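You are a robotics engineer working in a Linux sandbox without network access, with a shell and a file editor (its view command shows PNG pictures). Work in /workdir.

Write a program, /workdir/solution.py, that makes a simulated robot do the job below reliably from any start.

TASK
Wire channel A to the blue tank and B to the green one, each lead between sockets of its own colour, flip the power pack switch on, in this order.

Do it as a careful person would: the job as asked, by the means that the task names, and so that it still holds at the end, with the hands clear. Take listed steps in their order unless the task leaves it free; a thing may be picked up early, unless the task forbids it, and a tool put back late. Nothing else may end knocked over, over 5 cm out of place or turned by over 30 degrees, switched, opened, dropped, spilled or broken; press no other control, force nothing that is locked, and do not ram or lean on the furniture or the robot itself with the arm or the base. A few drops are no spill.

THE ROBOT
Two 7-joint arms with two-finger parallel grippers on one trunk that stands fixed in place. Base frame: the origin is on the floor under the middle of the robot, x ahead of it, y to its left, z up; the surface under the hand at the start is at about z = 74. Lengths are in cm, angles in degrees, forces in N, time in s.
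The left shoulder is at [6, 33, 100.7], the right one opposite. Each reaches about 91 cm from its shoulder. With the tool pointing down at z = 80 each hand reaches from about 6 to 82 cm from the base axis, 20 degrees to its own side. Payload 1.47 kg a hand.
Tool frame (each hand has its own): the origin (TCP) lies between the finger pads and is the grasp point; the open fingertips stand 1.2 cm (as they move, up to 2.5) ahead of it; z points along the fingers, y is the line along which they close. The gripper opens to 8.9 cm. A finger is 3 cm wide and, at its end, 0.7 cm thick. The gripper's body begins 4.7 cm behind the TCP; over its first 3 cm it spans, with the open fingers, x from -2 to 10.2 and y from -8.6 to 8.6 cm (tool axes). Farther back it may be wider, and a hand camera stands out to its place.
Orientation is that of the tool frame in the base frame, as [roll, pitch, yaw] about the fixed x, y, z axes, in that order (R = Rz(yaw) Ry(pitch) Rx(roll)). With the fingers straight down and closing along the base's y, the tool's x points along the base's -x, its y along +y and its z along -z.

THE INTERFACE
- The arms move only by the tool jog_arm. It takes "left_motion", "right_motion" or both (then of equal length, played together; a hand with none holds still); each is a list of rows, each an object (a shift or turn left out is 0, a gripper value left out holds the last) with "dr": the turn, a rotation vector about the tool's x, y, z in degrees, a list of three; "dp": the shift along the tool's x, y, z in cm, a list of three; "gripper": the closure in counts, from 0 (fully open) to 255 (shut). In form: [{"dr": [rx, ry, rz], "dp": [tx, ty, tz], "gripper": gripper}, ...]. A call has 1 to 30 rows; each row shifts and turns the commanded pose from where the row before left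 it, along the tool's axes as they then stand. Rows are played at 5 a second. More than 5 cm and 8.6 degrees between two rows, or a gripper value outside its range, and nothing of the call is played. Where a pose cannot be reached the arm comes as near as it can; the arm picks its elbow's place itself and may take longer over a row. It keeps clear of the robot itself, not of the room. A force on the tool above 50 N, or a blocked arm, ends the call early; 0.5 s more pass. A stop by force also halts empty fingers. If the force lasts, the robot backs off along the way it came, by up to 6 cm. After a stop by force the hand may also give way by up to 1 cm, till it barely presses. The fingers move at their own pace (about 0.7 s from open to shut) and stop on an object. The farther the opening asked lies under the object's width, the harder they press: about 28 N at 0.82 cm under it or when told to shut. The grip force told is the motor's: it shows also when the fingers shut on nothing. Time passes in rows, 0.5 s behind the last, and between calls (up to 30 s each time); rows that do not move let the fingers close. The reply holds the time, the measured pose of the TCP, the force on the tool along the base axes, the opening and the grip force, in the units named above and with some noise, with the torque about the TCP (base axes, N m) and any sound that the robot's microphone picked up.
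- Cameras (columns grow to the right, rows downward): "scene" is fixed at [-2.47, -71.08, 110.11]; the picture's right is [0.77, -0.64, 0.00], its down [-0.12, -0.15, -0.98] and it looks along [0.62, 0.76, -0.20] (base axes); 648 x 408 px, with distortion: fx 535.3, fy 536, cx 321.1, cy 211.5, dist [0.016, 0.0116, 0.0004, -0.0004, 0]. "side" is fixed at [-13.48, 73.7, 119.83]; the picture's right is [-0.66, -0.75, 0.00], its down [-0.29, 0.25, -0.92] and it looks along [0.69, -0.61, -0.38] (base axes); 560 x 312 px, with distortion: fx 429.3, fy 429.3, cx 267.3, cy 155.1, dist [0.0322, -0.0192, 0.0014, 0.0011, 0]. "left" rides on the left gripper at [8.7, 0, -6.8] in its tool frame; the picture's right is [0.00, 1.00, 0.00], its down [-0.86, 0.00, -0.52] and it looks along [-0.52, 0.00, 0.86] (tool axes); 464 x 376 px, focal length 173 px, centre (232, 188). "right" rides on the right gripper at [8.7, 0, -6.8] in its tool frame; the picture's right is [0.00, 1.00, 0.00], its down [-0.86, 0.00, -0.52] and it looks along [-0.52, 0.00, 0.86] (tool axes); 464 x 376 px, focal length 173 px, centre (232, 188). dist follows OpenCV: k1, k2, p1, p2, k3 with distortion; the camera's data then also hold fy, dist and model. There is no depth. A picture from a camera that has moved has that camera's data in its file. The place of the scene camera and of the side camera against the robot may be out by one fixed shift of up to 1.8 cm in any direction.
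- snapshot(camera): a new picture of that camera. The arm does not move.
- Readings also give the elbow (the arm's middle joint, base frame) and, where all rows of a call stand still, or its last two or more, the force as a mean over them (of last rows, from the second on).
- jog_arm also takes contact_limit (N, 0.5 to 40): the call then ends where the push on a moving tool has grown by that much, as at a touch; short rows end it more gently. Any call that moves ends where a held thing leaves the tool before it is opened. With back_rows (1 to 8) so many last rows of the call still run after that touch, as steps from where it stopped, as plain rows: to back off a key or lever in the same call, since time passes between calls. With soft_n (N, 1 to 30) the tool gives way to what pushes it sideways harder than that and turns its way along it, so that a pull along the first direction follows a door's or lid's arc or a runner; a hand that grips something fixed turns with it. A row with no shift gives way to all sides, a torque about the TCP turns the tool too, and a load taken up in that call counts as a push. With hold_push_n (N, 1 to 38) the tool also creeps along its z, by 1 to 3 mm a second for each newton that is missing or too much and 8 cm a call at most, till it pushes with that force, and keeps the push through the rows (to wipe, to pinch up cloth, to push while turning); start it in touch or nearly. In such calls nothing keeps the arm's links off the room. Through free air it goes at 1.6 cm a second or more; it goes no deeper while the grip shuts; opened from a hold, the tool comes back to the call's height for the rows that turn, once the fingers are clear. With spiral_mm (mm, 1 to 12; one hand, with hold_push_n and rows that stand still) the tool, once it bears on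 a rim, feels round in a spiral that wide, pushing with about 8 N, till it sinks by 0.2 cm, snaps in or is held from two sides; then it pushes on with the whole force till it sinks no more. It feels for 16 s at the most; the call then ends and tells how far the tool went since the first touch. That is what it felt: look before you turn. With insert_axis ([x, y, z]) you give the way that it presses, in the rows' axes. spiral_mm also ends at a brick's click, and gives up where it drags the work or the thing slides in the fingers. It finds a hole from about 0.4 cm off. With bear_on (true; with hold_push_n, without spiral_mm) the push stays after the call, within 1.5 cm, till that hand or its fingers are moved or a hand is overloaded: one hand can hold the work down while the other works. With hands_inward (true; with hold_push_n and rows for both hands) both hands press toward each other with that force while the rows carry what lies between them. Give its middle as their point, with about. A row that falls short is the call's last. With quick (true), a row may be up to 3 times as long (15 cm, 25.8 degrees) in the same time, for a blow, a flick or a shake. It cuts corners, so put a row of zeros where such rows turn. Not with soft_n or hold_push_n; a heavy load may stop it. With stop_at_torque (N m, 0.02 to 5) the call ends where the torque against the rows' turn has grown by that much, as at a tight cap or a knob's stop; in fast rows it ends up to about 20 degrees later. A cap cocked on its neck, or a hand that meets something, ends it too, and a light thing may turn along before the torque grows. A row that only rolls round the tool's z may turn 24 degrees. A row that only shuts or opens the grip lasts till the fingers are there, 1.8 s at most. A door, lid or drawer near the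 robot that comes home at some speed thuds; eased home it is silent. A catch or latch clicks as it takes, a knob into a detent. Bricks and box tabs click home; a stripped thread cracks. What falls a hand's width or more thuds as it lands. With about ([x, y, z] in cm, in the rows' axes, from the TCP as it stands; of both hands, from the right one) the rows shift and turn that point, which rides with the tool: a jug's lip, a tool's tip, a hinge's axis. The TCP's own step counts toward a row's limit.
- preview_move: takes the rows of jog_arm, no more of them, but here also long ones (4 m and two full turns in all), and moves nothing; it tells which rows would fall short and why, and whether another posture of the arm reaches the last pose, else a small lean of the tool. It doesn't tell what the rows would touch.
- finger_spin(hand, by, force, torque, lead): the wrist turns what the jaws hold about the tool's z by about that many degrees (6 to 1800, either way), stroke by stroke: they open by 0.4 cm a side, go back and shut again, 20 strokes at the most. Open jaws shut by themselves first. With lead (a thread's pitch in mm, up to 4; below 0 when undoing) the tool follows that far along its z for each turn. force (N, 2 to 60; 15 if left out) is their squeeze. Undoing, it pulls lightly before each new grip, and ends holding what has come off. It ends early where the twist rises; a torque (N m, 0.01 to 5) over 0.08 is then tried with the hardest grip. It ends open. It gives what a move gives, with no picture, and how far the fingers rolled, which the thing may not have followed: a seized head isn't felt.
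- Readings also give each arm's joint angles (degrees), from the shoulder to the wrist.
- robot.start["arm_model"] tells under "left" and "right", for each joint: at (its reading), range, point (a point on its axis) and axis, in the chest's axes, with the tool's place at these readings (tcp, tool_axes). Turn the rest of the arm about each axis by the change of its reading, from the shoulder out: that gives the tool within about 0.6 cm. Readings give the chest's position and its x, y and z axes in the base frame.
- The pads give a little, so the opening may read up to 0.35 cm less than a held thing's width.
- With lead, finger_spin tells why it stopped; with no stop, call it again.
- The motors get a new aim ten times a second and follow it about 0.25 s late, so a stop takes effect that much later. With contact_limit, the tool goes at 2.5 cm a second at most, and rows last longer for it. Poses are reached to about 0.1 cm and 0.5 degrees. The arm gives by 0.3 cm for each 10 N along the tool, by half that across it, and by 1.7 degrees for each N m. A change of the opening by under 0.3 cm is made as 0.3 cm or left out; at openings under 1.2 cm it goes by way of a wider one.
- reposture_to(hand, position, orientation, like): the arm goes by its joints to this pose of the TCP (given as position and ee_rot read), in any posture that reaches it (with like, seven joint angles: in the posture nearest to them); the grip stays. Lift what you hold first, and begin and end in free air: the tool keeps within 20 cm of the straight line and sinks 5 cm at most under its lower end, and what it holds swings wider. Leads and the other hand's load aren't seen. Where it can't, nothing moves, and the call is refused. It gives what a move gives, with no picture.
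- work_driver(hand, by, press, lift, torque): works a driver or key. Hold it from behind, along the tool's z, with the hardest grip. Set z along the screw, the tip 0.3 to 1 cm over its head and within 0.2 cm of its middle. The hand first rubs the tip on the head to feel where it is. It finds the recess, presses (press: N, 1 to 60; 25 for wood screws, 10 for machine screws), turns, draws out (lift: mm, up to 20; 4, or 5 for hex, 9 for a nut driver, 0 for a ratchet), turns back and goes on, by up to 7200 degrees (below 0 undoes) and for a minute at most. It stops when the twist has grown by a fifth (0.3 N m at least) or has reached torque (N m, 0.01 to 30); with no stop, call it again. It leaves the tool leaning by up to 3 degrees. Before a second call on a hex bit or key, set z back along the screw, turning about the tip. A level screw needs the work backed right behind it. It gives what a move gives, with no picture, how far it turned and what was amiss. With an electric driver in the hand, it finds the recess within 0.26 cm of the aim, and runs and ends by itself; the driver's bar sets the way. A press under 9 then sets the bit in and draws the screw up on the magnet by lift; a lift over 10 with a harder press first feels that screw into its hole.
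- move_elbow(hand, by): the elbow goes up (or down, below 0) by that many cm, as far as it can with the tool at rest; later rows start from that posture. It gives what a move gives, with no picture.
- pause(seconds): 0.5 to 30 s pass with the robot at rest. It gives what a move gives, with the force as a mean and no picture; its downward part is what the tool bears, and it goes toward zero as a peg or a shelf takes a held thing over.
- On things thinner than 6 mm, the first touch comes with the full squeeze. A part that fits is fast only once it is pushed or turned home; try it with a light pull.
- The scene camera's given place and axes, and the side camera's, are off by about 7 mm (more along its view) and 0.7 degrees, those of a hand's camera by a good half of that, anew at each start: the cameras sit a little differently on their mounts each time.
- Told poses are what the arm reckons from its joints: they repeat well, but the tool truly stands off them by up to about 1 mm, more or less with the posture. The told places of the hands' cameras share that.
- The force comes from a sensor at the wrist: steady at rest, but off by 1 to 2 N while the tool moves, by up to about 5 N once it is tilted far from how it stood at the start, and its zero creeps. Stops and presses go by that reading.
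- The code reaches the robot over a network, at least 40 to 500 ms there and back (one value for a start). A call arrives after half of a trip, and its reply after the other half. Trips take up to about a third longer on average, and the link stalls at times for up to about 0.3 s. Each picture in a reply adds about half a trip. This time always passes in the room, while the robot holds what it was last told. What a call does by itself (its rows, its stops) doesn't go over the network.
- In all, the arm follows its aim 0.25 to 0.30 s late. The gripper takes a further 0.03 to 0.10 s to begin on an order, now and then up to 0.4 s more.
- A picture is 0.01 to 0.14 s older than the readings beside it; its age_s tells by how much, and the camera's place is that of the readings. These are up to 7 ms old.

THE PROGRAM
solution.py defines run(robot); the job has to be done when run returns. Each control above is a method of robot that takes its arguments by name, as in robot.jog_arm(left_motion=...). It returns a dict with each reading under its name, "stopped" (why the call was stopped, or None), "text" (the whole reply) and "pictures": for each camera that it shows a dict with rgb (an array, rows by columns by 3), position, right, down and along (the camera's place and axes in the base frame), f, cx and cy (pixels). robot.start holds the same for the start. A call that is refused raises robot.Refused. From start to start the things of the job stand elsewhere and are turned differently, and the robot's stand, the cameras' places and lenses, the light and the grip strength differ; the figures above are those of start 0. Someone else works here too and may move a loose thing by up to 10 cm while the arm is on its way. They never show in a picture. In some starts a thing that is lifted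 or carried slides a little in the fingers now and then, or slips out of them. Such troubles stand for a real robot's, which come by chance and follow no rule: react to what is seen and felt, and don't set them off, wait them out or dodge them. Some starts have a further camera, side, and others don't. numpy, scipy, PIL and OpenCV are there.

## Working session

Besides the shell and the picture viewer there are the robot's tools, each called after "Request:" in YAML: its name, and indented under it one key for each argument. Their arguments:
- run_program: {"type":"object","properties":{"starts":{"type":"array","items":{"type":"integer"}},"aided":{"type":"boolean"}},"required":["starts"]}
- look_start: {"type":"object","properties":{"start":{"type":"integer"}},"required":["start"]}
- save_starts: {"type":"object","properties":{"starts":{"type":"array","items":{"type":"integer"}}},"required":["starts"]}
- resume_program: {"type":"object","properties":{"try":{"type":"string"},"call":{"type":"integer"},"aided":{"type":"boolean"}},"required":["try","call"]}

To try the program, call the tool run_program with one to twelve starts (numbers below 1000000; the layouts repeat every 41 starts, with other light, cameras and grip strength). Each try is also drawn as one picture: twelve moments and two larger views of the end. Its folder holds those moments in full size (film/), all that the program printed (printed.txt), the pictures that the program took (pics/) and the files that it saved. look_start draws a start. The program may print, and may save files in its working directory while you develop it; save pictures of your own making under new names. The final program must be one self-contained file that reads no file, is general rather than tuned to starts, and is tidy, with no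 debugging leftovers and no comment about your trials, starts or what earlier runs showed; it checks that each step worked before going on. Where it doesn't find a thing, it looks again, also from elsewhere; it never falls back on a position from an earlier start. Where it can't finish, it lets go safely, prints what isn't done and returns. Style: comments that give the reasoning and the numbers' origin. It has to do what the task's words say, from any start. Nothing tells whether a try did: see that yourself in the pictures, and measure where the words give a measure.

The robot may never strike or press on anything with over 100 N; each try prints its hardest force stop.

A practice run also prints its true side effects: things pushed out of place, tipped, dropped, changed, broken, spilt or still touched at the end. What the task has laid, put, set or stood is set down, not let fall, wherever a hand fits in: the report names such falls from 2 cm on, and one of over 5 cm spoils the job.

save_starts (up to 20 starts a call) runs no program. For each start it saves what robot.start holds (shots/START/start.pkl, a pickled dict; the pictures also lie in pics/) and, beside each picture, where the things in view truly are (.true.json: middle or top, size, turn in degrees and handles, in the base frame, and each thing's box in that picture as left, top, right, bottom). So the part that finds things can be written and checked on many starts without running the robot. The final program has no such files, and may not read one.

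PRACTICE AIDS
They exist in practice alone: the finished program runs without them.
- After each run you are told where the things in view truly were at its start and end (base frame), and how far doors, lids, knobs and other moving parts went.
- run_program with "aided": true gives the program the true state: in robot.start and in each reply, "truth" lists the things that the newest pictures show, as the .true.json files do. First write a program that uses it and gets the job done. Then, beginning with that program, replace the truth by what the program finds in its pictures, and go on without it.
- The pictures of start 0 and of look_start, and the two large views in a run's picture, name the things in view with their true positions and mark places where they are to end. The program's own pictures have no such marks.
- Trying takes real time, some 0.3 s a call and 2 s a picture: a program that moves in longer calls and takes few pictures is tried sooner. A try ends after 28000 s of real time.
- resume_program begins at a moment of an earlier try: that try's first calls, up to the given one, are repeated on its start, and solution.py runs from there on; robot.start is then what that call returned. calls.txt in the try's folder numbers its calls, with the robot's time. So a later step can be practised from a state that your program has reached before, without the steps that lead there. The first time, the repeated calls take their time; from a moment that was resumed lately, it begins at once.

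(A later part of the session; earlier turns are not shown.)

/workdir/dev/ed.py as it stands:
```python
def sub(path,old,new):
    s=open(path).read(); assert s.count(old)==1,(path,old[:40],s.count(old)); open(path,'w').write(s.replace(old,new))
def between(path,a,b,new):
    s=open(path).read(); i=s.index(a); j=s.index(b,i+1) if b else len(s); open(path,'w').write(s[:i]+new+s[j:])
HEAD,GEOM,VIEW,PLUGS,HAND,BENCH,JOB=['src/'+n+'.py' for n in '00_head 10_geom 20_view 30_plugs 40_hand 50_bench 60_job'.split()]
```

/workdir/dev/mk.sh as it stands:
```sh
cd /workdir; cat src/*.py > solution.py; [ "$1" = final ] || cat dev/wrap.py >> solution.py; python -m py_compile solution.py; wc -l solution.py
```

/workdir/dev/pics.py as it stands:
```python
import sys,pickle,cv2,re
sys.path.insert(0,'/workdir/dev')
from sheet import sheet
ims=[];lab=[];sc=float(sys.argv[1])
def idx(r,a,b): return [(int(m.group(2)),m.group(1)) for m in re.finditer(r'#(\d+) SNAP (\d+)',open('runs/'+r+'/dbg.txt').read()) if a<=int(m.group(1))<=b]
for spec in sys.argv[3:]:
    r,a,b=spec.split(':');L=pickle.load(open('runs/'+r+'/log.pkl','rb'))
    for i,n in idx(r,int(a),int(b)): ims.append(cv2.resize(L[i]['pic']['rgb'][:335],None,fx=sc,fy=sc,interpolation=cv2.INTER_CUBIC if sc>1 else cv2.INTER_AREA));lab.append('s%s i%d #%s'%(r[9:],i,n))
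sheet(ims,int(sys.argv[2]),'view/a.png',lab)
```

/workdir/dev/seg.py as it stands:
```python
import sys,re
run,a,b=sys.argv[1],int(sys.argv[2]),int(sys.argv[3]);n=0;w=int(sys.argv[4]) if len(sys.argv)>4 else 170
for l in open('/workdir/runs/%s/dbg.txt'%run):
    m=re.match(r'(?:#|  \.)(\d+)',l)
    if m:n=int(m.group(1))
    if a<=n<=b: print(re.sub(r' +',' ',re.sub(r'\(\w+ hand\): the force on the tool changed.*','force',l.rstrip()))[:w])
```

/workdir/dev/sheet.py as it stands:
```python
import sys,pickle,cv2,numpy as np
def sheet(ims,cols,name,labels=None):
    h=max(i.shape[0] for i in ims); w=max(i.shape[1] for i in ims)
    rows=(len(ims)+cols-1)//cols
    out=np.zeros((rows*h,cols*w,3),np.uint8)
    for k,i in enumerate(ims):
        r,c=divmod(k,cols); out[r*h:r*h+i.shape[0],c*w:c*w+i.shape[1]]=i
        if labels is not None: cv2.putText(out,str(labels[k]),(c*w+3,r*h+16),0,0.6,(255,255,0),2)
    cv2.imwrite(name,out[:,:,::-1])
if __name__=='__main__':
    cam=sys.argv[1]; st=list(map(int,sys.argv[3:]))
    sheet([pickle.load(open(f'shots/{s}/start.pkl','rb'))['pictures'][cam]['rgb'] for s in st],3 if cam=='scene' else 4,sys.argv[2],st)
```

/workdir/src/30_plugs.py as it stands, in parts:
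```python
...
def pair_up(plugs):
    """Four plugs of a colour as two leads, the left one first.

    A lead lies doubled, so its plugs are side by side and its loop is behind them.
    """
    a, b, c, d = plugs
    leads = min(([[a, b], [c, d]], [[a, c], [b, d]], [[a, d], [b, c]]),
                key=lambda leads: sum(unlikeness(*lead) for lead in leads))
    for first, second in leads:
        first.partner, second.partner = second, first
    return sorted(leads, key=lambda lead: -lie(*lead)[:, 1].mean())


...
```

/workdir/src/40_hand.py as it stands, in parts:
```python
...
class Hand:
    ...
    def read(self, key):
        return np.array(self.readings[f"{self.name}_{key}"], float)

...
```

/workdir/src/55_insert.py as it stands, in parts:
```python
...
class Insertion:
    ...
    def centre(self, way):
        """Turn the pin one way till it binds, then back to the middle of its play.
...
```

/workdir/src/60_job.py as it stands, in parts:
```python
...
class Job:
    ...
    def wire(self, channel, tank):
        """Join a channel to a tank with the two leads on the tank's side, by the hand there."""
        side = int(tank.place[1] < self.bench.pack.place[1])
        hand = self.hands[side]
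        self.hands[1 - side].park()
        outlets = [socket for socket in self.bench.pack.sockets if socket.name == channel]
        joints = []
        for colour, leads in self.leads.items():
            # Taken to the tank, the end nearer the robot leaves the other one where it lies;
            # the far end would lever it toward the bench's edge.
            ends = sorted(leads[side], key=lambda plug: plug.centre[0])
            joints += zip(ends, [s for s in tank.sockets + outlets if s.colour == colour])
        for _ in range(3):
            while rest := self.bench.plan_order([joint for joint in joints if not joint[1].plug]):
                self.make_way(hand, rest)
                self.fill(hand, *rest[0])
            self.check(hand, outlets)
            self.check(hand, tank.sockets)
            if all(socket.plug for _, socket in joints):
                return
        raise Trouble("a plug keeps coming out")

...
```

View /workdir/view/a.png

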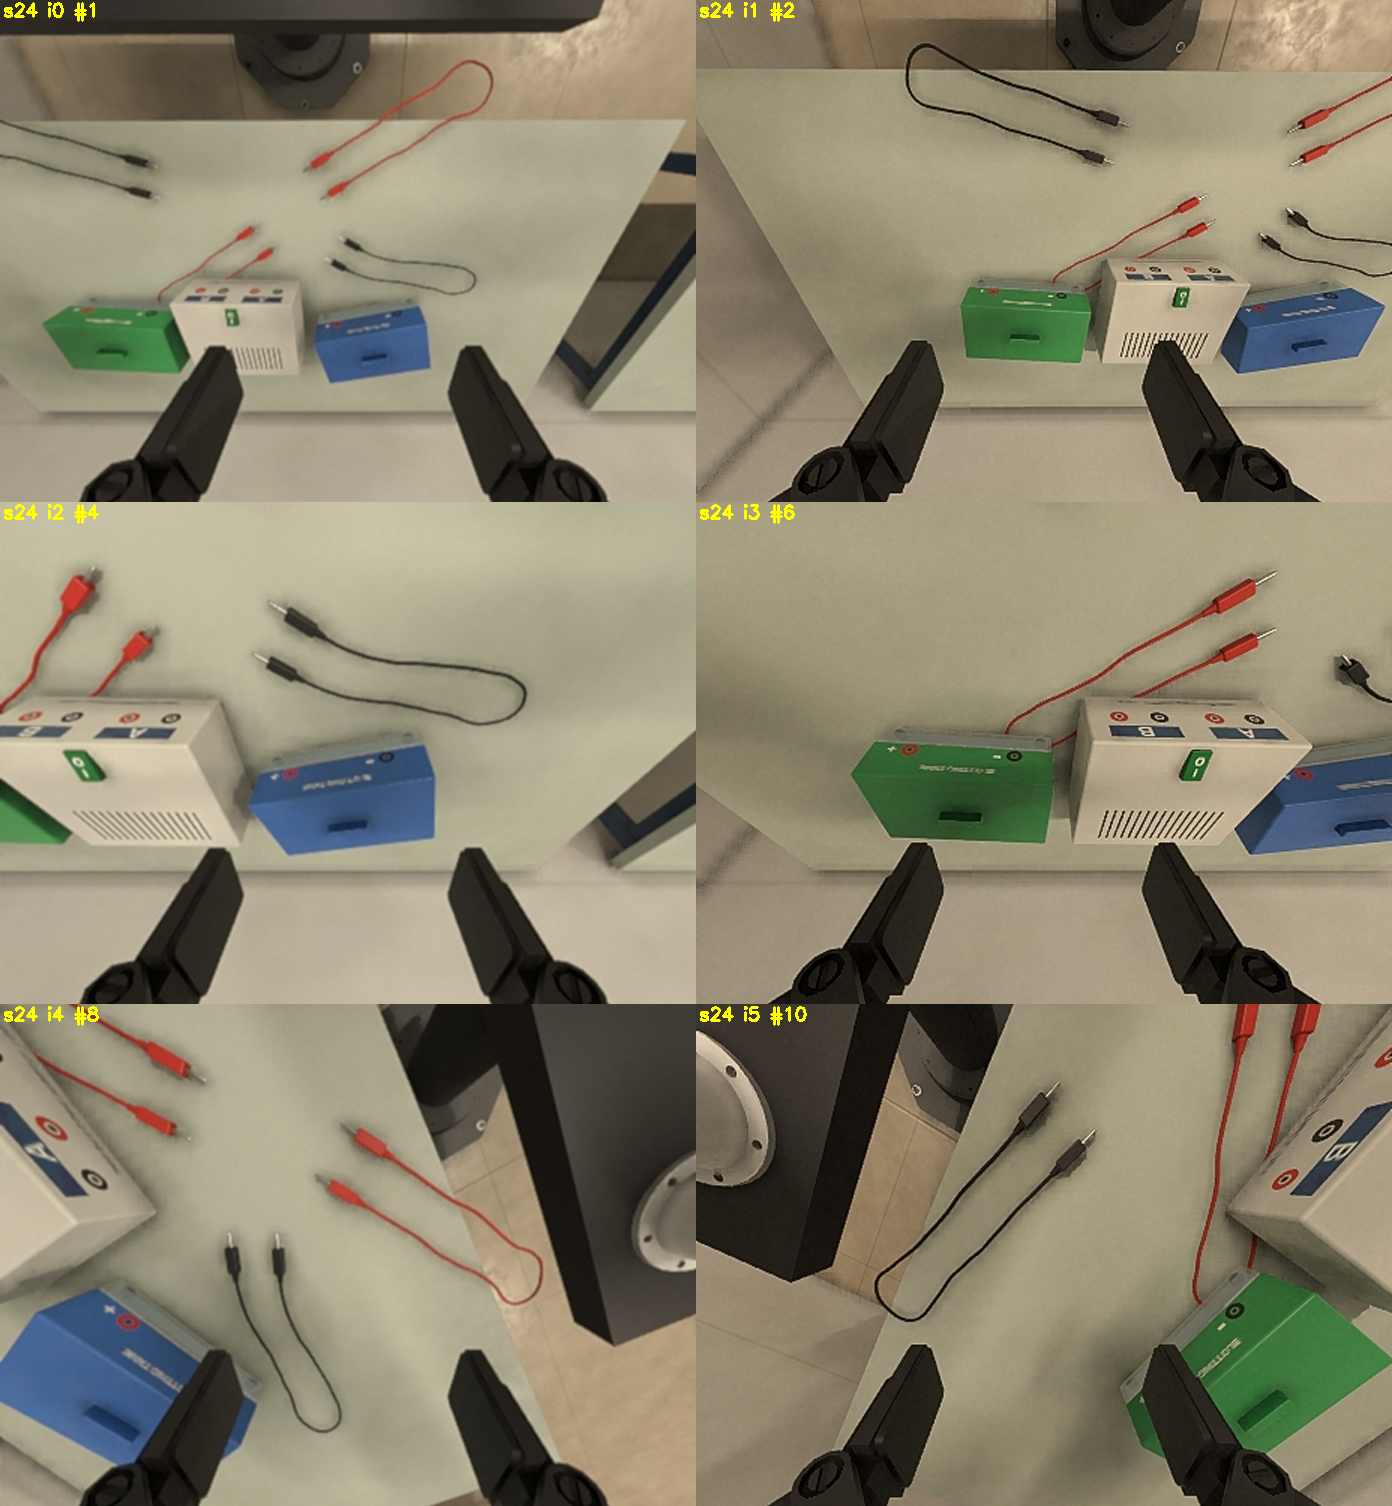

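```bash
cd /workdir && python - <<'E'
exec(open('dev/ed.py').read())
sub(PLUGS,'''    """Four plugs of a colour as two leads, the left one first.

    A lead lies doubled, so its plugs are side by side and its loop is behind them.
    """
    a, b, c, d = plugs
''','''    """Four plugs of a colour as two leads: the left one first, each with its nearer end first.

    A lead lies doubled, so its plugs are side by side and its loop is behind them.
    """
    a, b, c, d = sorted(plugs, key=lambda plug: plug.centre[0])
''')
sub(JOB,'''            ends = sorted(leads[side], key=lambda plug: plug.centre[0])
            joints += zip(ends, [s for s in tank.sockets + outlets if s.colour == colour])
''','''            joints += zip(leads[side], [s for s in tank.sockets + outlets if s.colour == colour])
''')
E
sh dev/mk.sh; awk 'length>100 {print FILENAME": "FNR": "$0}' src/*.py
```

```text
1582 solution.py
src/10_geom.py: 101:               np.r_[box((-1.5,), (-0.36, 0.36), (-0.2, 0.2)), box((-3.2,), (-0.15, 0.15), (-0.2, 0))],
src/10_geom.py: 190:     tugs: list = field(default_factory=list)    # where it was held back, and which way it was pulled
src/30_plugs.py: 10:     BARS = [np.uint8(bar) for bar in (np.ones((1, 11)), np.ones((11, 1)), np.eye(9), np.eye(9)[::-1])]
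src/30_plugs.py: 29:         black = np.clip((0.7 - rgb.max(2) / bench.max(2)) / 0.35, 0, 1) * np.clip(1 - 1.5 * red, 0, 1)
src/30_plugs.py: 103:         peaks = (thick == cv2.dilate(thick, disc(1.6 / self.CELL))) & (thick > 0.15) & (thick < 0.97)
src/30_plugs.py: 121:     """The x of the bench's near edge: the last line before limit with a step in colour all along."""
src/50_bench.py: 68:                        - turn * self.room(plug.centre) / 100 for turn, (plug, _) in enumerate(order))
src/50_bench.py: 87:                 pose = make_pose(plug.to_base([along, 0, height - BODY_WIDTH / 2]), plug.yaw, tilt, lean)
src/50_bench.py: 178:         offsets = box((4 * socket.sighted - STAND_OFF,), (0, 2.5, -2.5, 5, -5, 7.5, -7.5), (0.5, 2.2))
src/55_insert.py: 45:         for left, dip in ((0, 0), (0, 4.5), (0, -4.5), (0, 9), (0, -9), (0.2, 0), (-0.2, 0), (0, 12)):
src/60_job.py: 86:         # From here a lid may hide the plug, or its top mirror a lamp: then a good first look stands.
src/60_job.py: 123:         grip.square &= abs(hand.read("opening") - BODY_WIDTH) < 0.1       # else a cable is caught too
```

Request:
run_program:
  starts: [24,65,106]

```text
start 24: the program ran to its end; ended at 1339 s after 629 calls; force stops 1, the hardest at 50 N; side effects: none; picture: runs/041_start24/film.png
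truly, at the start (base frame, cm): red lead middle [27.0, 25.3, 73.6]; red plug middle [32.5, 10.5, 74.6], turned -131.0 degrees; red plug middle [36.9, 12.9, 74.6], turned -158.0 degrees; black lead middle [53.1, 29.0, 74.2]; black plug middle [46.2, 15.6, 74.6], turned 59.0 degrees; black plug middle [50.5, 13.0, 74.6], turned 60.0 degrees; black lead middle [30.4, -33.2, 74.2]; black plug middle [32.4, -17.4, 74.6], turned 53.0 degrees; black plug middle [37.2, -18.8, 74.6], turned 68.0 degrees; red lead middle [54.7, -14.6, 74.2]; red plug middle [44.0, -2.9, 74.6], turned 122.0 degrees; red plug middle [48.2, -0.2, 74.6], turned 117.0 degrees; power pack switch middle [56.1, -5.1, 83.4], turned to -12.0 degrees (shut -12.0, open 12.0); green blotting tank middle [64.7, -29.8, 79.3], turned -94.0 degrees; power pack middle [62.8, -5.2, 78.6], turned -91.0 degrees
truly, at the end (base frame, cm): red lead middle [44.3, 3.4, 76.2]; red plug middle [60.7, 12.7, 78.8], turned 177.0 degrees; red plug middle [52.7, -2.1, 78.8], turned -175.0 degrees; black lead middle [43.1, 15.0, 76.0]; black plug middle [58.0, 24.4, 78.8], turned -161.0 degrees; black plug middle [52.8, 2.1, 78.8], turned -151.0 degrees; black lead middle [42.4, -17.7, 76.0]; black plug middle [57.9, -23.2, 78.8], turned 53.0 degrees; black plug middle [52.6, -7.9, 78.8], turned 73.0 degrees; red lead middle [55.2, -21.9, 75.5]; red plug middle [57.0, -35.2, 78.8], turned 91.0 degrees; red plug middle [50.9, -28.2, 75.0], turned 3.0 degrees; power pack switch middle [56.1, -5.1, 83.4], turned to -12.0 degrees (shut -12.0, open 12.0); green blotting tank middle [64.7, -29.8, 79.3], turned -94.0 degrees; blue blotting tank middle [66.4, 20.2, 79.3], turned -77.0 degrees
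truly, parts that move: power pack switch turns from -12 (shut) to 12 (open) degrees: -12 at the start, -12 to -12 on the way, -12 at the end
Done: finding the things
Done: wiring channel A to the blue tank
Stopped: the red plug would not go home at B. Not done: wiring channel B to the green tank, switching the power pack on

start 65: the program ran to its end; ended at 1402 s after 616 calls; force stops 0; side effects: none; picture: runs/041_start65/film.png
truly, at the start (base frame, cm): red lead middle [27.0, 25.3, 73.6]; red plug middle [32.5, 10.5, 74.6], turned -131.0 degrees; red plug middle [36.9, 12.9, 74.6], turned -158.0 degrees; black lead middle [53.1, 29.0, 74.2]; black plug middle [46.2, 15.6, 74.6], turned 59.0 degrees; black plug middle [50.5, 13.0, 74.6], turned 60.0 degrees; black lead middle [30.4, -33.2, 74.2]; black plug middle [32.4, -17.4, 74.6], turned 53.0 degrees; black plug middle [37.2, -18.8, 74.6], turned 68.0 degrees; red lead middle [54.7, -14.6, 74.2]; red plug middle [44.0, -2.9, 74.6], turned 122.0 degrees; red plug middle [48.2, -0.2, 74.6], turned 117.0 degrees; power pack switch middle [56.1, -5.1, 83.4], turned to -12.0 degrees (shut -12.0, open 12.0); power pack middle [62.8, -5.2, 78.6], turned -91.0 degrees; blue blotting tank middle [66.4, 20.2, 79.3], turned -77.0 degrees
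truly, at the end (base frame, cm): red lead middle [44.3, 3.3, 76.2]; red plug middle [60.7, 12.7, 78.8], turned 133.0 degrees; red plug middle [52.7, -2.1, 78.8], turned -113.0 degrees; black lead middle [43.1, 15.0, 76.0]; black plug middle [58.0, 24.4, 78.8], turned -174.0 degrees; black plug middle [52.8, 2.1, 78.8], turned -116.0 degrees; black lead middle [45.2, -16.6, 75.0]; black plug middle [57.8, -23.2, 78.8], turned 85.0 degrees; black plug middle [36.1, -3.4, 74.6], turned 144.0 degrees; red lead middle [52.8, -21.6, 75.4]; red plug middle [56.8, -35.1, 78.8], turned 81.0 degrees; red plug middle [45.4, -15.6, 75.6], turned 86.0 degrees; power pack switch middle [56.1, -5.1, 83.4], turned to -12.0 degrees (shut -12.0, open 12.0); green blotting tank middle [64.6, -29.8, 79.3], turned -95.0 degrees; blue blotting tank middle [66.4, 20.2, 79.3], turned -77.0 degrees
truly, parts that move: power pack switch turns from -12 (shut) to 12 (open) degrees: -12 at the start, -12 to -12 on the way, -12 at the end
Done: finding the things
Done: wiring channel A to the blue tank
Stopped: the red plug would not go home at B. Not done: wiring channel B to the green tank, switching the power pack on

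start 106: the program ran to its end; ended at 1246 s after 531 calls; force stops 0; side effects: none; picture: runs/041_start106/film.png
truly, at the start (base frame, cm): red lead middle [27.0, 25.3, 73.6]; red plug middle [32.5, 10.5, 74.6], turned -131.0 degrees; red plug middle [36.9, 12.9, 74.6], turned -158.0 degrees; black lead middle [53.1, 29.0, 74.2]; black plug middle [46.2, 15.6, 74.6], turned 59.0 degrees; black plug middle [50.5, 13.0, 74.6], turned 60.0 degrees; black lead middle [30.4, -33.2, 74.2]; black plug middle [32.4, -17.4, 74.6], turned 53.0 degrees; black plug middle [37.2, -18.8, 74.6], turned 68.0 degrees; red lead middle [54.7, -14.6, 74.2]; red plug middle [44.0, -2.9, 74.6], turned 122.0 degrees; red plug middle [48.2, -0.2, 74.6], turned 117.0 degrees; power pack switch middle [56.1, -5.1, 83.4], turned to -12.0 degrees (shut -12.0, open 12.0)
truly, at the end (base frame, cm): red lead middle [46.6, -0.8, 76.2]; red plug middle [60.7, 12.7, 78.8], turned 166.0 degrees; red plug middle [52.7, -2.1, 78.8], turned -97.0 degrees; black lead middle [43.1, 15.0, 76.0]; black plug middle [58.0, 24.4, 78.8], turned -167.0 degrees; black plug middle [52.8, 2.1, 78.8], turned -130.0 degrees; black lead middle [30.4, -33.3, 74.2]; black plug middle [32.4, -17.4, 74.6], turned 52.0 degrees; black plug middle [36.3, -18.9, 74.6], turned 76.0 degrees; red lead middle [51.6, -18.4, 74.4]; red plug middle [40.7, -11.3, 74.6], turned -62.0 degrees; red plug middle [43.0, -18.6, 74.7], turned -62.0 degrees; power pack switch middle [56.1, -5.1, 83.4], turned to -12.0 degrees (shut -12.0, open 12.0); green blotting tank middle [64.7, -29.8, 79.3], turned -94.0 degrees; blue blotting tank middle [66.4, 20.2, 79.3], turned -77.0 degrees
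truly, parts that move: power pack switch turns from -12 (shut) to 12 (open) degrees: -12 at the start, -12 to -12 on the way, -12 at the end
Done: finding the things
Done: wiring channel A to the blue tank
Stopped: the red plug would not go home at green. Not done: wiring channel B to the green tank, switching the power pack on
```

```bash
cd /workdir && python dev/sum.py 041 | cut -c1-1800; python dev/sum.py 031 032 033 | cut -c1-900
```

```text
041_start106 t 1245/1989 
 #11  BLUE BLACK: T s0.12 [p6 r4 t9.4 d1.66 F21,2,8 M-2,4 ok] 
 #44  T set_down#55 BLUE RED: T s0.06 [p7 r5 t8.9 d1.57 F21,4,9 M-2,4 ok] 
 #96  t(l0,t-0,z74.2) set_down#107 T set_down#124 A RED: T s0.02 [p4 r5 t8.8 d1.65 F20,4,9 M-3,3 ok] 
 #164  A BLACK: T s0.20 s0.20 [p5 r4 t10.2 d1.53 F21,6,8 M-1,-2 ok] 
 #204  GREEN RED: t(l0,t30,z74.9) set_down#214 T <#235 aim/carry stopped in row 9 (righ> set_down#235 find_case_again#239 t(l-0,t10,z74.4) set_down#256 T <#275 aim/carry stopped in row 2 (righ> set_down#275 find_case_again#281 t(l-0,t10,z74.4) set_down#298 T <#317 aim/carry stopped in row 2 (righ> set_down#317 find_case_again#321 T <#340 aim/carry stopped in row 7 (righ> set_down#340 find_case_again#344 t(l-0,t10,z74.4) set_down#361 <#363 set_down/carry stopped in row 3 (righ> t(l-0,t10,z74.4) set_down#380 t(l0,t10,z74.4) set_down#397 <#399 set_down/carry stopped in row 3 (righ> t(l-0,t10,z74.4) set_down#416 <#418 set_down/carry stopped in row 3 (righ> T <#437 aim/carry stopped in row 5 (righ> set_down#437 <#438 set_down/carry stopped in row 2 (righ> <#440 set_down/carry stopped in row 2 (righ> find_case_again#445 T <#464 aim/carry stopped in row 4 (righ> set_down#464 find_case_again#468 T <#487 aim/carry stopped in row 4 (righ> set_down#487 <#488 set_down/carry stopped in row 2 (righ> <#490 set_down/carry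 stopped in row 3 (righ> <#492 set_down/carry stopped in row 3 (righ> <#494 set_down/carry stopped in row 3 (righ> <#496 set_down/carry stopped in row 3 (righ> find_case_again#499 t(l0,t-0,z74.1) set_down#516 <#518 set_down/carry stopped in row 3 (righ> <#520 set_down/carry stopped in row 3 (righ> <#524 set_down stopped in row 2 (righ>
   Stopped: the red plug would not go home at green. Not done: wiring channel B to the green tank, switching the power pack on
041_start24 t 1339/2450 
 #11  BLUE BLACK: T s0.00 [p8 r5 t8.9 d1.61 F22,2,9 M3,-5 ok] 
 #45  T set_down#56 BLUE RED: T s-0.24 [p4 r5 t9.0 d1.57 F22,5,11 M6,1 ok] 
 #96  T set_down#107 t(l0,t-0,z74.1) set_down#124 <#126 set_down/carry stopped in row 5 (left> A RED: T s-0.08 [p5 r5 t8.7 d1.64 F22,4,10 M2,-8 ok] 
 #167  A BLACK: T s0.10 [p4 r5 t9.4 d1.59 F19,5,7 M-8,-8 ok] 
 #207  GREEN RED: T s-0.08 [p6 r5 t9.1 d1.63 F21,0,9 M-0,2 ok] 
 #241  GREEN BLACK: T s0.12 [p4 r6 t7.8 d1.78 F21,-1,8 M-4,-4 ok] 
 #276  B BLACK: T s0.02 [p5 r4 t9.8 d1.62 F19,-4,9 M1,-3 ok] 
 #310  B RED: <#320 take/nudge/nudge stopped in row 7 (righ> T <#323 aim/carry stopped in row 9 (righ> set_down#323 <#324 set_down/carry stopped in row 2 (righ> find_case_again#329 T <#349 aim/carry stopped in row 2 (righ> set_down#349 <#350 set_down/carry stopped in row 1 (righ> <#352 set_down/carry stopped in row 2 (righ> <#354 set_down/carry stopped in row 3 (righ> <#356 set_down/carry stopped in row 2 (righ> find_case_again#361 align- t(l16,t-0,z74.5) set_down#379 <#381 set_down/carry stopped in row 3 (righ> <#383 set_down/carry stopped in row 2 (righ> t(l-0,t10,z74.7) set_down#400 <#402 set_down/carry stopped in row 3 (righ> <#404 set_down/carry stopped in row 3 (righ> <#406 set_down/carry stopped in row 3 (righ> <#408 set_down/carry stopped in row 3 (righ>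 <#412 set_down stopped in row 2 (righ> drag_out#417 <#423 drag_out/nudge/nudge stopped in row 6 (righ> take- t(l10,t10,z74.6) set_down#440 <#442 set_down/carry stopped in row 3 (righ> <#444 set_down/carry stopped in row 3 (righ> t(l0,t-0,z74.1) set_down#461 <#463 set_down/carry stopped in row 3 (righ> <#465 set_down/carry stopped in row 3 (righ> <#467 set_down/carry stopped in row 3 (righ> <#471 set_down stopped in row 2 (righ> drag_out#476 <#481 drag_out/nudge/nudge stopped in row 9 (righ> <#483 drag_out/nudge/nudge stopped in row 30 (rig> take- t(l-0,t-0,z74.1) set_down#495 <#497 set_down/carry stopped in row 3 (righ> t(l0,t-0,z74.2) set_down#514 <#516 set_down/carry stopped in row 3 (righ> <#520 set_down stopped in row 2 (righ> T <#535 aim/carry stopped in row 3 (righ> set_down#535 <#536 set_down/carry stopped in row 4 (righ> find_case_again#541 t(l0,t-0,z74.1) set_down#559 <#561 set_down/carry stopped in row 3 (righ> t(l-0,t0,z74.5) set_down#578 <#580 set_down/carry stopped in row 3 (righ> <#582 set_down/car
   Stopped: the red plug would not go home at B. Not done: wiring channel B to the green tank, switching the power pack on
041_start65 t 1402/2864 
 #11  BLUE BLACK: T s0.10 [p4 r5 t9.2 d1.62 F21,3,9 M-4,-8 ok] 
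 #44  T set_down#55 BLUE RED: T s-0.04 [p6 r5 t9.1 d1.61 F21,4,9 M-4,3 ok] 
 #96  T set_down#107 t(l-0,t0,z74.2) set_down#124 <#126 set_down/carry stopped in row 5 (left> A RED: T s0.08 [p3 r5 t9.2 d1.61 F20,4,7 M-9,-1 ok] 
 #166  A BLACK: T s0.06 [p4 r5 t9.2 d1.66 F19,5,7 M-5,-4 ok] 
 #206  GREEN RED: T s0.02 [p6 r5 t9.0 d1.61 F22,-1,10 M-1,5 ok] 
 #240  GREEN BLACK: T s0.12 [p6 r5 t9.3 d1.57 F22,-2,10 M-4,4 ok] 
 #274  T set_down#285 B RED: t(l10,t0,z74.5) set_down#303 <#305 set_down/carry stopped in row 4 (righ> <#309 set_down stopped in row 2 (righ> t(l-0,t-0,z74.5) set_down#322 <#324 set_down/carry stopped in row 3 (righ> <#326 set_down/carry stopped in row 2 (righ> <#328 set_down/carry stopped in row 2 (righ> <#330 set_down/carry stopped in row 2 (righ> <#332 set_down/carry stopped in row 2 (righ> drag_out#339 <#344 drag_out/nudge/nudge stopped in row 4 (righ> take- t(l-0,t-0,z74.5) set_down#360 <#362 set_down/carry stopped in row 1 (righ> <#364 set_down/carry stopped in row 3 (righ> <#366 set_down/carry stopped in row 2 (righ> <#368 set_down/carry stopped in row 3 (righ> t(l0,t20,z74.8) set_down#385 <#387 set_down/carry stopped in row 2 (righ> <#389 set_down/carry stopped in row 1 (righ> <#391 set_down/carry stopped in row 2 (righ> <#395 set_down stopped in row 2 (righ> drag_out#400 <#406 drag_out/nudge/nudge stopped in row 5 (righ> <#409 drag_out/nudge/nudge stopped in row 23 (rig> take- <#411 take/rise stopped in row 1 (righ> t(l-0,t10,z74.4) set_down#423 <#425 set_down/carry stopped in row 2 (righ> <#427 set_down/carry stopped in row 1 (righ> t(l-0,t0,z74.5) set_down#448 <#450 set_down/carry stopped in row 3 (righ> t(l-0,t10,z74.3) set_down#467 <#469 set_down/carry stopped in row 3 (righ> <#473 set_down stopped in row 2 (righ> t(l-0,t0,z74.5) set_down#486 <#488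 set_down/carry stopped in row 5 (righ> T <#507 aim/carry stopped in row 11 (rig> set_down#507 find_case_again#513 t(l0,t-0,z74.1) set_down#531 <#533 set_down/carry stopped in row 3 (righ> T s-0.56 set_down#554 <#555 set_down/carry stopped in row 3 (righ> <#559 set_down stopped in row 2 (righ> t(l0,t10,z74.7) set_down#572 <#574 set_down/carry stopped in row 1 (righ> <#576 set_down/carry stopped in row 1 (righ> <#5
   Stopped: the red plug would not go home at B. Not done: wiring channel B to the green tank, switching the power pack on
031_start21 t 1022/1081 <#18 nudge/nudge stopped in row 9 (righ> <#32 nudge/nudge stopped in row 9 (righ> <#45 nudge/nudge stopped in row 9 (righ> <#59 nudge/nudge stopped in row 8 (righ> <#73 nudge/nudge stopped in row 8 (righ> <#86 nudge/nudge stopped in row 9 (righ> <#100 nudge/nudge stopped in row 9 (righ> <#114 nudge/nudge stopped in row 9 (righ> <#127 nudge/nudge stopped in row 9 (righ> <#141 nudge/nudge stopped in row 8 (righ> <#143 nudge/nudge stopped in row 16 (rig> <#155 nudge/nudge stopped in row 9 (righ> <#168 nudge/nudge stopped in row 9 (righ> <#182 nudge/nudge stopped in row 9 (righ> <#196 nudge/nudge stopped in row 9 (righ> <#209 nudge/nudge stopped in row 9 (righ> <#223 nudge/nudge stopped in row 9 (righ> <#237 nudge/nudge stopped in row 9 (righ> <#250 nudge/nudge stopped in row 9 (righ> <#264 nudge/nudge stopped in row 9 (righ> <#278 nudge/nudge stopped in row 9 (righ> 
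   2 2.5 [-0.5  2.3  2.8] 75.05 moved 3.9
032_start21 t 206/203 <#18 nudge/nudge stopped in row 8 (righ> <#36 nudge/nudge stopped in row 9 (righ> <#54 nudge/nudge stopped in row 9 (righ> <#71 nudge/nudge stopped in row 8 (righ> <#74 rise thud>
   <run_path>.Trouble: a black plug was not found again
033_start21 t 1050/1026 <#18 nudge/nudge stopped in row 9 (righ> <#32 nudge/nudge stopped in row 9 (righ> <#46 nudge/nudge stopped in row 9 (righ> <#59 nudge/nudge stopped in row 9 (righ> <#72 nudge/nudge stopped in row 8 (righ> <#86 nudge/nudge stopped in row 9 (righ> <#100 nudge/nudge stopped in row 9 (righ> <#114 nudge/nudge stopped in row 9 (righ> <#128 nudge/nudge stopped in row 9 (righ> <#141 nudge/nudge stopped in row 9 (righ> <#154 nudge/nudge stopped in row 9 (righ> <#168 nudge/nudge stopped in row 9 (righ> <#182 nudge/nudge stopped in row 9 (righ> <#196 nudge/nudge stopped in row 9 (righ> <#210 nudge/nudge stopped in row 9 (righ> <#223 nudge/nudge stopped in row 9 (righ> <#236 nudge/nudge stopped in row 8 (righ> <#250 nudge/nudge stopped in row 8 (righ> <#264 nudge/nudge stopped in row 9 (righ> <#278 nudge/nudge stopped in row 9 (righ> <#292 nudge/nudge stopped in row 9 (righ> 
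   2 1.8 [0.7 1.5 2.7] 75.03 moved 4.7
033_start23 t 991/1215 <#18 nudge/nudge stopped in row 9 (righ> <#32 nudge/nudge stopped in row 8 (righ> <#46 nudge/nudge stopped in row 9 (righ> <#59 nudge/nudge stopped in row 9 (righ> <#72 nudge/nudge stopped in row 8 (righ> <#86 nudge/nudge stopped in row 8 (righ> <#100 nudge/nudge stopped in row 8 (righ> <#114 nudge/nudge stopped in row 9 (righ> <#128 nudge/nudge stopped in row 9 (righ> <#141 nudge/nudge stopped in row 9 (righ> <#154 nudge/nudge stopped in row 9 (righ> <#168 nudge/nudge stopped in row 9 (righ> <#182 nudge/nudge stopped in row 8 (righ> <#196 nudge/nudge stopped in row 8 (righ> <#210 nudge/nudge stopped in row 8 (righ> <#223 nudge/nudge stopped in row 9 (righ> <#236 nudge/nudge stopped in row 9 (righ> <#250 nudge/nudge stopped in row 9 (righ> <#264 nudge/nudge stopped in row 8 (righ> <#278 nudge/nudge stopped in row 8 (righ> <#292 nudge/nudge stopped in row 9 (righ> <
   2 2.4 [ 1.  -0.7  2.3] 75.12 moved 4.8
```

View /workdir/runs/041_start24/film.png

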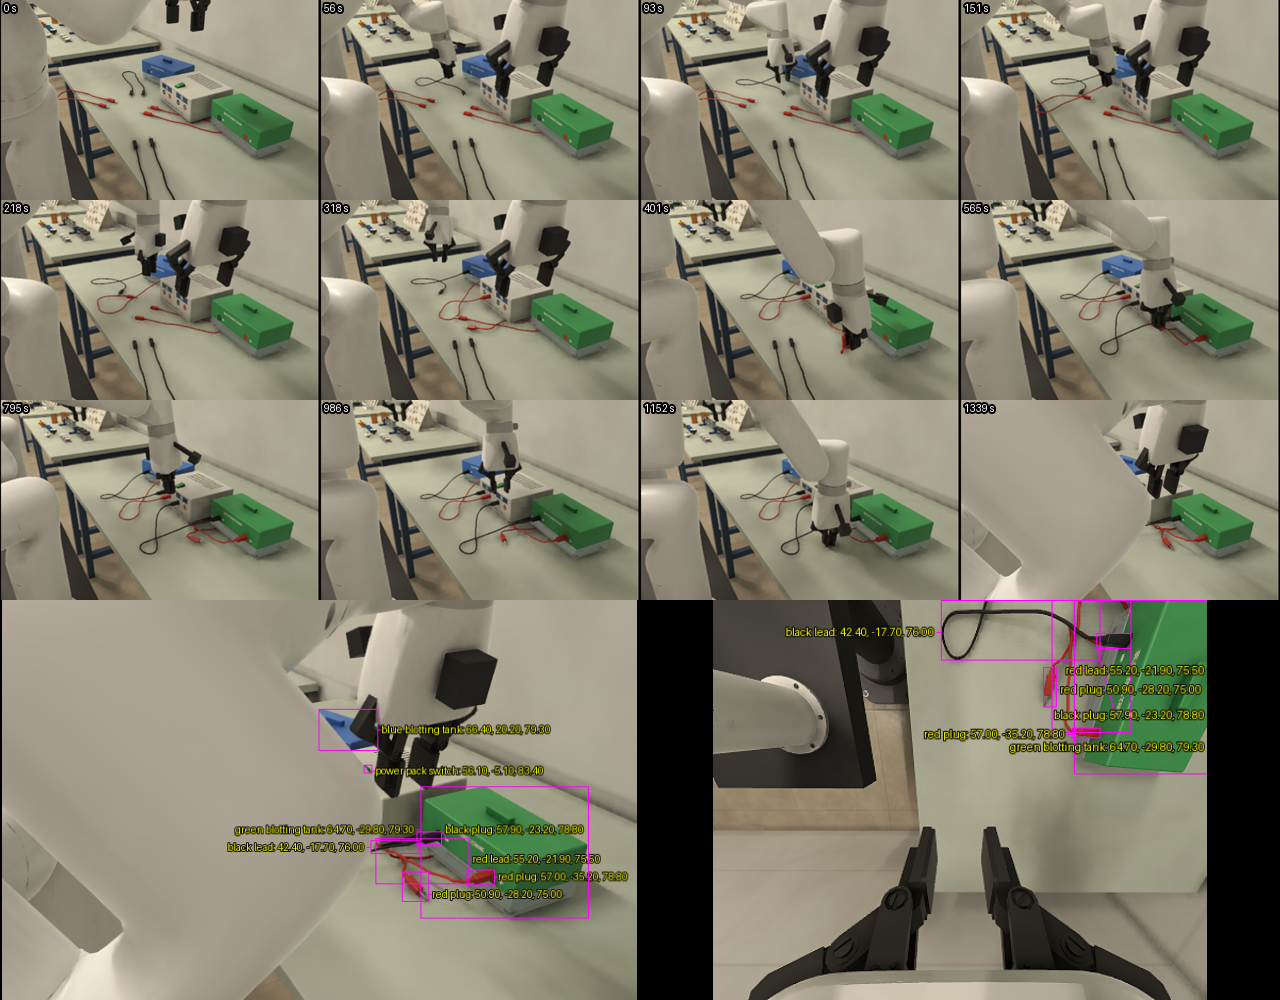

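```bash
cd /workdir && python dev/seg.py 041_start24 308 352 260 | cut -c1-300; python dev/pics.py 1.5 2 041_start24:310:350
```

```text
 .308 [51.98 -8.2 79.99 -1.3 0. 10. ] F [-0.7 0.7 -0.2]
#309 t526/852 jog r face/travel/rise/move [51.55, -8.15, 90.0] [-180.0, -10.1, -1.3] F [-0.3, 0.5, 0.2] op 2.2 [ 149 -18 -115 120 -31 47 53]
#310 t527/853 jog r check/face/travel/move [42.41, -7.8, 90.0] [179.9, -9.7, -0.9] F [0.0, 0.6, 0.6] op 2.2 [ 146 15 -110 136 12 41 28]
#311 SNAP 45 right plug_in/check/face
== is_seated [<B black [53.8 -5.08 -1.09]>] -> True
== fill -> None
== plan_order [[[<red [ 50.47 -27.78] -136> <B red [53.8 -5.08 -1.09]>]]] -> [[<red [ 50.47 -27.78] -136> <B red [53.8 -5.08 -1.09]>]]
>> make_way [[[<red [ 50.47 -27.78] -136> <B red [53.8 -5.08 -1.09]>]]]
== make_way -> None
>> fill [<red [ 50.47 -27.78] -136> <B red [53.8 -5.08 -1.09]>]
>> take [<red [ 50.47 -27.78] -136>]
#312 t528/854 jog r fill/take/grip [42.38, -7.79, 89.99] [179.9, -9.8, -0.8] F [-0.3, 0.5, 0.1] op 3.0 [ 146 15 -110 137 12 41 28]
#313 t533/857 jog r take/find_plug/travel/move [54.32, -23.98, 89.93] [179.8, -10.2, -135.7] F [0.0, 0.6, 0.3] op 3.0 [ 75 41 -77 107 34 74 122]
#314 SNAP 46 right find_plug/observe
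== observe [] -> [<red [ 50.35 -27.62] -128>]
== plan_grip [<red [ 50.35 -27.62] -128> 1] -> <grip [ 50.51 -27.43 74.38 -128.26 0. 10. ] 2.0 True None>
#315 t536/861 jog r take/confirm/travel/move [50.78, -27.12, 89.97] [-179.7, -9.9, -128.3] F [0.1, 0.4, 0.5] op 3.0 [ 85 36 -85 118 30 68 114]
#316 t537/862 jog r take/confirm/move [50.76, -27.04, 81.82] [180.0, -10.1, -128.3] F [0.0, 0.5, 0.4] op 3.0 [ 77 41 -73 122 38 59 111]
#317 SNAP 47 right confirm/observe
== observe [] -> [<red [ 50.48 -27.49] -128>]
== plan_grip [<red [ 50.48 -27.49] -128> 2] -> <grip [ 50.64 -27.29 74.38 -128.14 0. 10. ] 2.0 True None>
#318 t539/865 jog r fill/take/grip [50.76, -27.04, 81.82] [-179.9, -10.0, -128.2] F [0.1, 0.3, 0.6] op 2.0 [ 77 41 -73 122 38 59 111]
#319 t541/867 jog r fill/take/move [50.9, -26.97, 79.34] [-179.9, -10.0, -128.2] F [-0.1, 0.5, 0.8] op 2.0 [ 75 43 -69 122 41 56 110]
#320 t543/874 jog r take/nudge/nudge [50.93, -26.9, 77.1] [-179.8, -10.0, -128.3] F [-0.1, 0.4, 2.6] op 2.0 [ 72 45 -65 122 43 53 109] stopped in row 7 force
 .320 [ 50.67 -27.25 74.64 -128.27 0.2 10. ] F [-0.1 0.4 2.6]
#321 t544/877 jog r fill/take/grip [50.96, -26.96, 77.08] [179.8, -10.0, -128.2] F [0.3, -0.8, 2.9] op 1.2 [ 72 45 -65 122 43 54 109]
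 .322 [ 50.64 -27.19 74.92 -128.27 -0.39 10. ] F [-0.2 0.1 0.7]
== take -> <grip [ 50.68 -27.3 74.62 -128.23 -0.2 10. ] 2.0 True [0.27 0. 2.57]>
== plan_approach [<grip [ 50.68 -27.3 74.62 -128.23 -0.2 10. ] 2.0 True [0.27 0. 2.57]> <B red [53.8 -5.08 -1.09]>] -> [[-7.3 0. 0.5] 0]
== plan_route [<grip [ 50.68 -27.3 74.62 -128.23 -0.2 10. ] 2.0 True [0.27 0. 2.57]> [ 50.64 -27.19 74.92 -128.27 -0.39 10. ] [ 42.9 -11.97 79.32 -1.09 0. 10. ]] -> [[ 50.64 -27.19 79.3 -128.27 -0.39 10. ] [ 42.9 -11.97 79.32 -1.09 0. 10. ] [ 42.9 -11.97 79.32
#323 t554/915 jog r plug_in/aim/carry/move [48.74, -22.61, 81.67] [-179.8, -10.2, -92.9] F [0.9, -0.6, -0.4] op 1.2 [ 88 32 -72 130 29 47 89] stopped in row 9 force
>> set_down [<grip [ 50.68 -27.3 74.62 -128.23 -0.2 10. ] 2.0 True [0.27 0. 2.57]>]
== free_spot [<grip [ 50.68 -27.3 74.62 -128.23 -0.2 10. ] 2.0 True [0.27 0. 2.57]> [ 48.71 -23.33 79.19] -92.86 []] -> [ 46.71 -28.33 74.6 ]
== plan_route [<grip [ 50.68 -27.3 74.62 -128.23 -0.2 10. ] 2.0 True [0.27 0. 2.57]> [ 48.73 -23.05 79.21 -92.86 0.2 10.2 ] [ 46.88 -25.06 79.3 -92.86 -0.2 10. ]] -> [[ 48.73 -23.05 79.3 -92.86 0.2 10.2 ] [ 46.88 -25.06 79.3 -92.86 -0.2 10. ] [ 46.88 -25.06 79
#324 t559/930 jog r set_down/carry/move [48.06, -23.41, 81.8] [-179.7, -10.0, -93.4] F [2.5, -0.1, -0.9] op 1.2 [ 90 31 -74 132 29 46 89] stopped in row 2 force
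#325 SNAP 48 right set_down/observe
== observe [<grip [ 50.68 -27.3 74.62 -128.23 -0.2 10. ] 2.0 True [0.27 0. 2.57]>] -> []
== free_spot [<grip [ 50.68 -27.3 74.62 -128.23 -0.2 10. ] 2.0 True [0.27 0. 2.57]> [ 46.71 -28.33 74.6 ] -92.86 []] -> [ 49.71 -28.33 74.6 ]
== plan_route [<grip [ 50.68 -27.3 74.62 -128.23 -0.2 10. ] 2.0 True [0.27 0. 2.57]> [ 48.05 -23.84 79.34 -93.35 0.3 10. ] [ 49.88 -25.06 79.3 -92.86 -0.2 10. ]] -> [[ 48.05 -23.84 79.34 -93.35 0.3 10. ] [ 49.88 -25.06 79.3 -92.86 -0.2 10. ] [ 49.88 -25.06 79.
#326 t565/944 jog r set_down/carry/move [49.83, -24.63, 81.76] [179.8, -9.9, -92.8] F [-0.2, 0.2, 0.3] op 1.2 [ 83 32 -71 129 29 47 86]
#327 SNAP 49 right set_down/observe
== observe [<grip [ 50.68 -27.3 74.62 -128.23 -0.2 10. ] 2.0 True [0.27 0. 2.57]>] -> []
== free_spot [<grip [ 50.68 -27.3 74.62 -128.23 -0.2 10. ] 2.0 True [0.27 0. 2.57]> [ 49.71 -28.33 74.6 ] -92.86 []] -> [ 49.71 -28.33 74.6 ]
#328 t571/962 jog r plug_in/set_down/move [49.76, -27.55, 77.16] [179.5, -10.2, -92.7] F [0.7, 1.7, 0.7] op 1.2 [ 74 36 -62 131 34 40 80]
#329 t572/965 jog r set_down/release/grip [49.77, -27.57, 77.18] [179.6, -10.2, -92.7] F [0.1, 0.4, 0.7] op 2.0 [ 74 36 -62 131 34 40 80]
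 .330 [ 49.7 -27.72 76.23 -92.77 -0.39 10.2 ] F [0.3 0.4 0.4]
== set_down -> None
>> find_case_again [<pack [53.8 -5.08 -1.09]>]
#331 t578/971 jog r find_case_again/rise/move [49.76, -27.35, 89.98] [179.6, -10.1, -92.7] F [0.0, 0.3, 0.5] op 2.0 [ 96 26 -90 126 20 57 87]
#332 t580/972 jog r plug_in/find_case_again/grip [49.73, -27.34, 89.97] [179.6, -10.2, -92.7] F [0.1, 0.3, 0.4] op 8.88 [ 96 26 -90 126 20 57 87]
#333 t586/977 jog r find_case_again/travel/move [45.24, -10.68, 96.16] [179.6, 8.3, 107.0] F [-0.2, 0.4, 0.4] op 8.88 [ 144 4 -112 120 -4 64 -73]
#334 t589/979 jog r find_case_again/travel/move [43.16, -4.89, 98.48] [-180.0, 15.1, -179.9] F [-0.5, 0.3, -0.1] op 8.88 [ 160 18 -123 128 8 50 -148]
#335 SNAP 50 right plug_in/find_case_again
== find_cases [[] [<pack [53.6 -5.13 -1.88]>]] -> True
== align [<B red [53.79 -5.11 -1.08]>] -> True
== find_case_again -> None
#336 t599/989 jog r plug_in/face/travel/move [37.2, -11.88, 89.89] [-179.9, -10.2, -1.4] F [-0.5, 0.3, 0.1] op 8.88 [ 141 57 -110 145 56 64 -4]
#337 SNAP 51 right fill/plug_in/face
== align [<B red [53.75 -5.1 -1.08]>] -> True
>> take [<red [ 49.7 -28.26] -93>]
#338 t601/991 jog r fill/take/grip [37.22, -11.87, 89.92] [-179.8, -10.2, -1.2] F [-0.4, 0.5, 0.2] op 2.95 [ 141 57 -110 145 56 64 -4]
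#339 t604/993 jog r take/find_plug/travel/move [49.96, -22.81, 89.88] [179.6, -10.2, -92.8] F [-0.2, 0.5, 0.6] op 2.95 [ 94 64 -97 120 54 80 69]
#340 SNAP 52 right find_plug/observe
== observe [] -> [<red [ 49.63 -27.3 ] -89>]
== plan_grip [<red [ 49.63 -27.3 ] -89> 1] -> <grip [ 49.62 -27.05 74.38 -88.7 0. 10. ] 3.0 True None>
#341 t607/996 jog r take/confirm/travel/move [49.65, -26.59, 90.01] [180.0, -10.0, -88.6] F [-0.1, 0.5, 0.5] op 2.95 [ 93 63 -99 124 54 77 60]
#342 t608/997 jog r take/confirm/move [49.67, -26.58, 81.81] [180.0, -10.0, -88.7] F [0.0, 0.5, 0.5] op 2.95 [ 91 66 -88 127 63 68 58]
#343 SNAP 53 right confirm/observe
== observe [] -> [<red [ 49.61 -27.09] -88>]
== plan_grip [<red [ 49.61 -27.09] -88> 2] -> <grip [ 49.6 -26.84 74.38 -88.29 0. 10. ] 3.0 True None>
#344 t610/999 jog r fill/take/grip [49.67, -26.54, 81.85] [180.0, -10.0, -88.6] F [-0.1, 0.5, 0.5] op 2.95 [ 91 66 -88 127 63 68 58]
#345 t612/1000 jog r fill/take/move [49.58, -26.46, 79.39] [180.0, -10.0, -88.6] F [0.1, 0.5, 0.7] op 2.95 [ 90 67 -84 128 65 66 58]
 .346 [ 49.53 -26.9 74.33 -88.08 0.1 10. ] F [0. 0.5 0.9]
#347 t616/1013 jog r fill/take/grip [49.51, -26.47, 76.77] [-179.9, -10.1, -88.1] F [-0.2, 0.4, 2.6] op 1.2 [ 88 67 -80 128 68 63 57]
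 .348 [ 49.52 -26.89 74.64 -88.08 0.1 10. ] F [0.2 0.5 0.4]
== take -> <grip [ 49.53 -26.91 74.31 -88.08 0.1 10.1 ] 3.0 True [ 0.23 -0. 2.25]>
== plan_approach [<grip [ 49.53 -26.91 74.31 -88.08 0.1 10.1 ] 3.0 True [ 0.23 -0. 2.25]> <B red [53.75 -5.1 -1.08]>] -> [[-3.3 0. 0.5] 0]
== plan_route [<grip [ 49.53 -26.91 74.31 -88.08 0.1 10.1 ] 3.0 True [ 0.23 -0. 2.25]> [ 49.52 -26.89 74.64 -88.08 0.1 10. ] [ 46.93 -12.08 79.01 -1.08 0. 10. ]] -> [[ 49.52 -26.89 79.3 -88.08 0.1 10. ] [ 46.93 -12.08 79.3 -1.08 0. 10. ] [ 46.93 -12.08 79.01 -
#349 t622/1038 jog r plug_in/aim/carry/move [49.61, -26.26, 80.31] [-179.8, -9.9, -88.1] F [1.9, 2.5, -1.2] op 1.2 [ 90 66 -85 128 64 66 58] stopped in row 2 force
>> set_down [<grip [ 49.53 -26.91 74.31 -88.08 0.1 10.1 ] 3.0 True [ 0.23 -0. 2.25]>]
== free_spot [<grip [ 49.53 -26.91 74.31 -88.08 0.1 10.1 ] 3.0 True [ 0.23 -0. 2.25]> [ 49.64 -26.88 78.14] -88.07 []] -> [ 46.64 -14.88 74.6 ]
== plan_route [<grip [ 49.53 -26.91 74.31 -88.08 0.1 10.1 ] 3.0 True [ 0.23 -0. 2.25]> [ 49.63 -26.69 77.85 -88.07 0.2 9.9 ] [ 46.53 -11.69 79.3 -88.07 0.1 10.1 ]] -> [[ 49.63 -26.69 79.3 -88.07 0.2 9.9 ] [ 46.53 -11.69 79.3 -88.07 0.1 10.1 ] [ 46.53 -11.69 79
#350 t627/1050 jog r set_down/carry/move [49.59, -26.18, 80.75] [-179.8, -9.9, -88.2] F [3.0, 3.5, -2.4] op 1.2 [ 91 66 -86 128 64 67 58] stopped in row 1 force
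#351 SNAP 54 right set_down/observe
== observe [<grip [ 49.53 -26.91 74.31 -88.08 0.1 10.1 ] 3.0 True [ 0.23 -0. 2.25]>] -> []
== free_spot [<grip [ 49.53 -26.91 74.31 -88.08 0.1 10.1 ] 3.0 True [ 0.23 -0. 2.25]> [ 46.64 -14.88 74.6 ] -88.07 []] -> [ 47.64 -14.88 74.6 ]
== plan_route [<grip [ 49.53 -26.91 74.31 -88.08 0.1 10.1 ] 3.0 True [ 0.23 -0. 2.25]> [ 49.61 -26.61 78.29 -88.17 0.2 9.9 ] [ 47.53 -11.69 79.3 -88.07 0.1 10.1 ]] -> [[ 49.61 -26.61 79.3 -88.17 0.2 9.9 ] [ 47.53 -11.69 79.3 -88.07 0.1 10.1 ] [ 47.53 -11.69 79
#352 t632/1065 jog r set_down/carry/move [49.69, -25.87, 81.36] [-179.9, -9.9, -88.1] F [3.2, 3.5, -3.2] op 1.2 [ 91 65 -87 127 63 67 59] stopped in row 2 force
```

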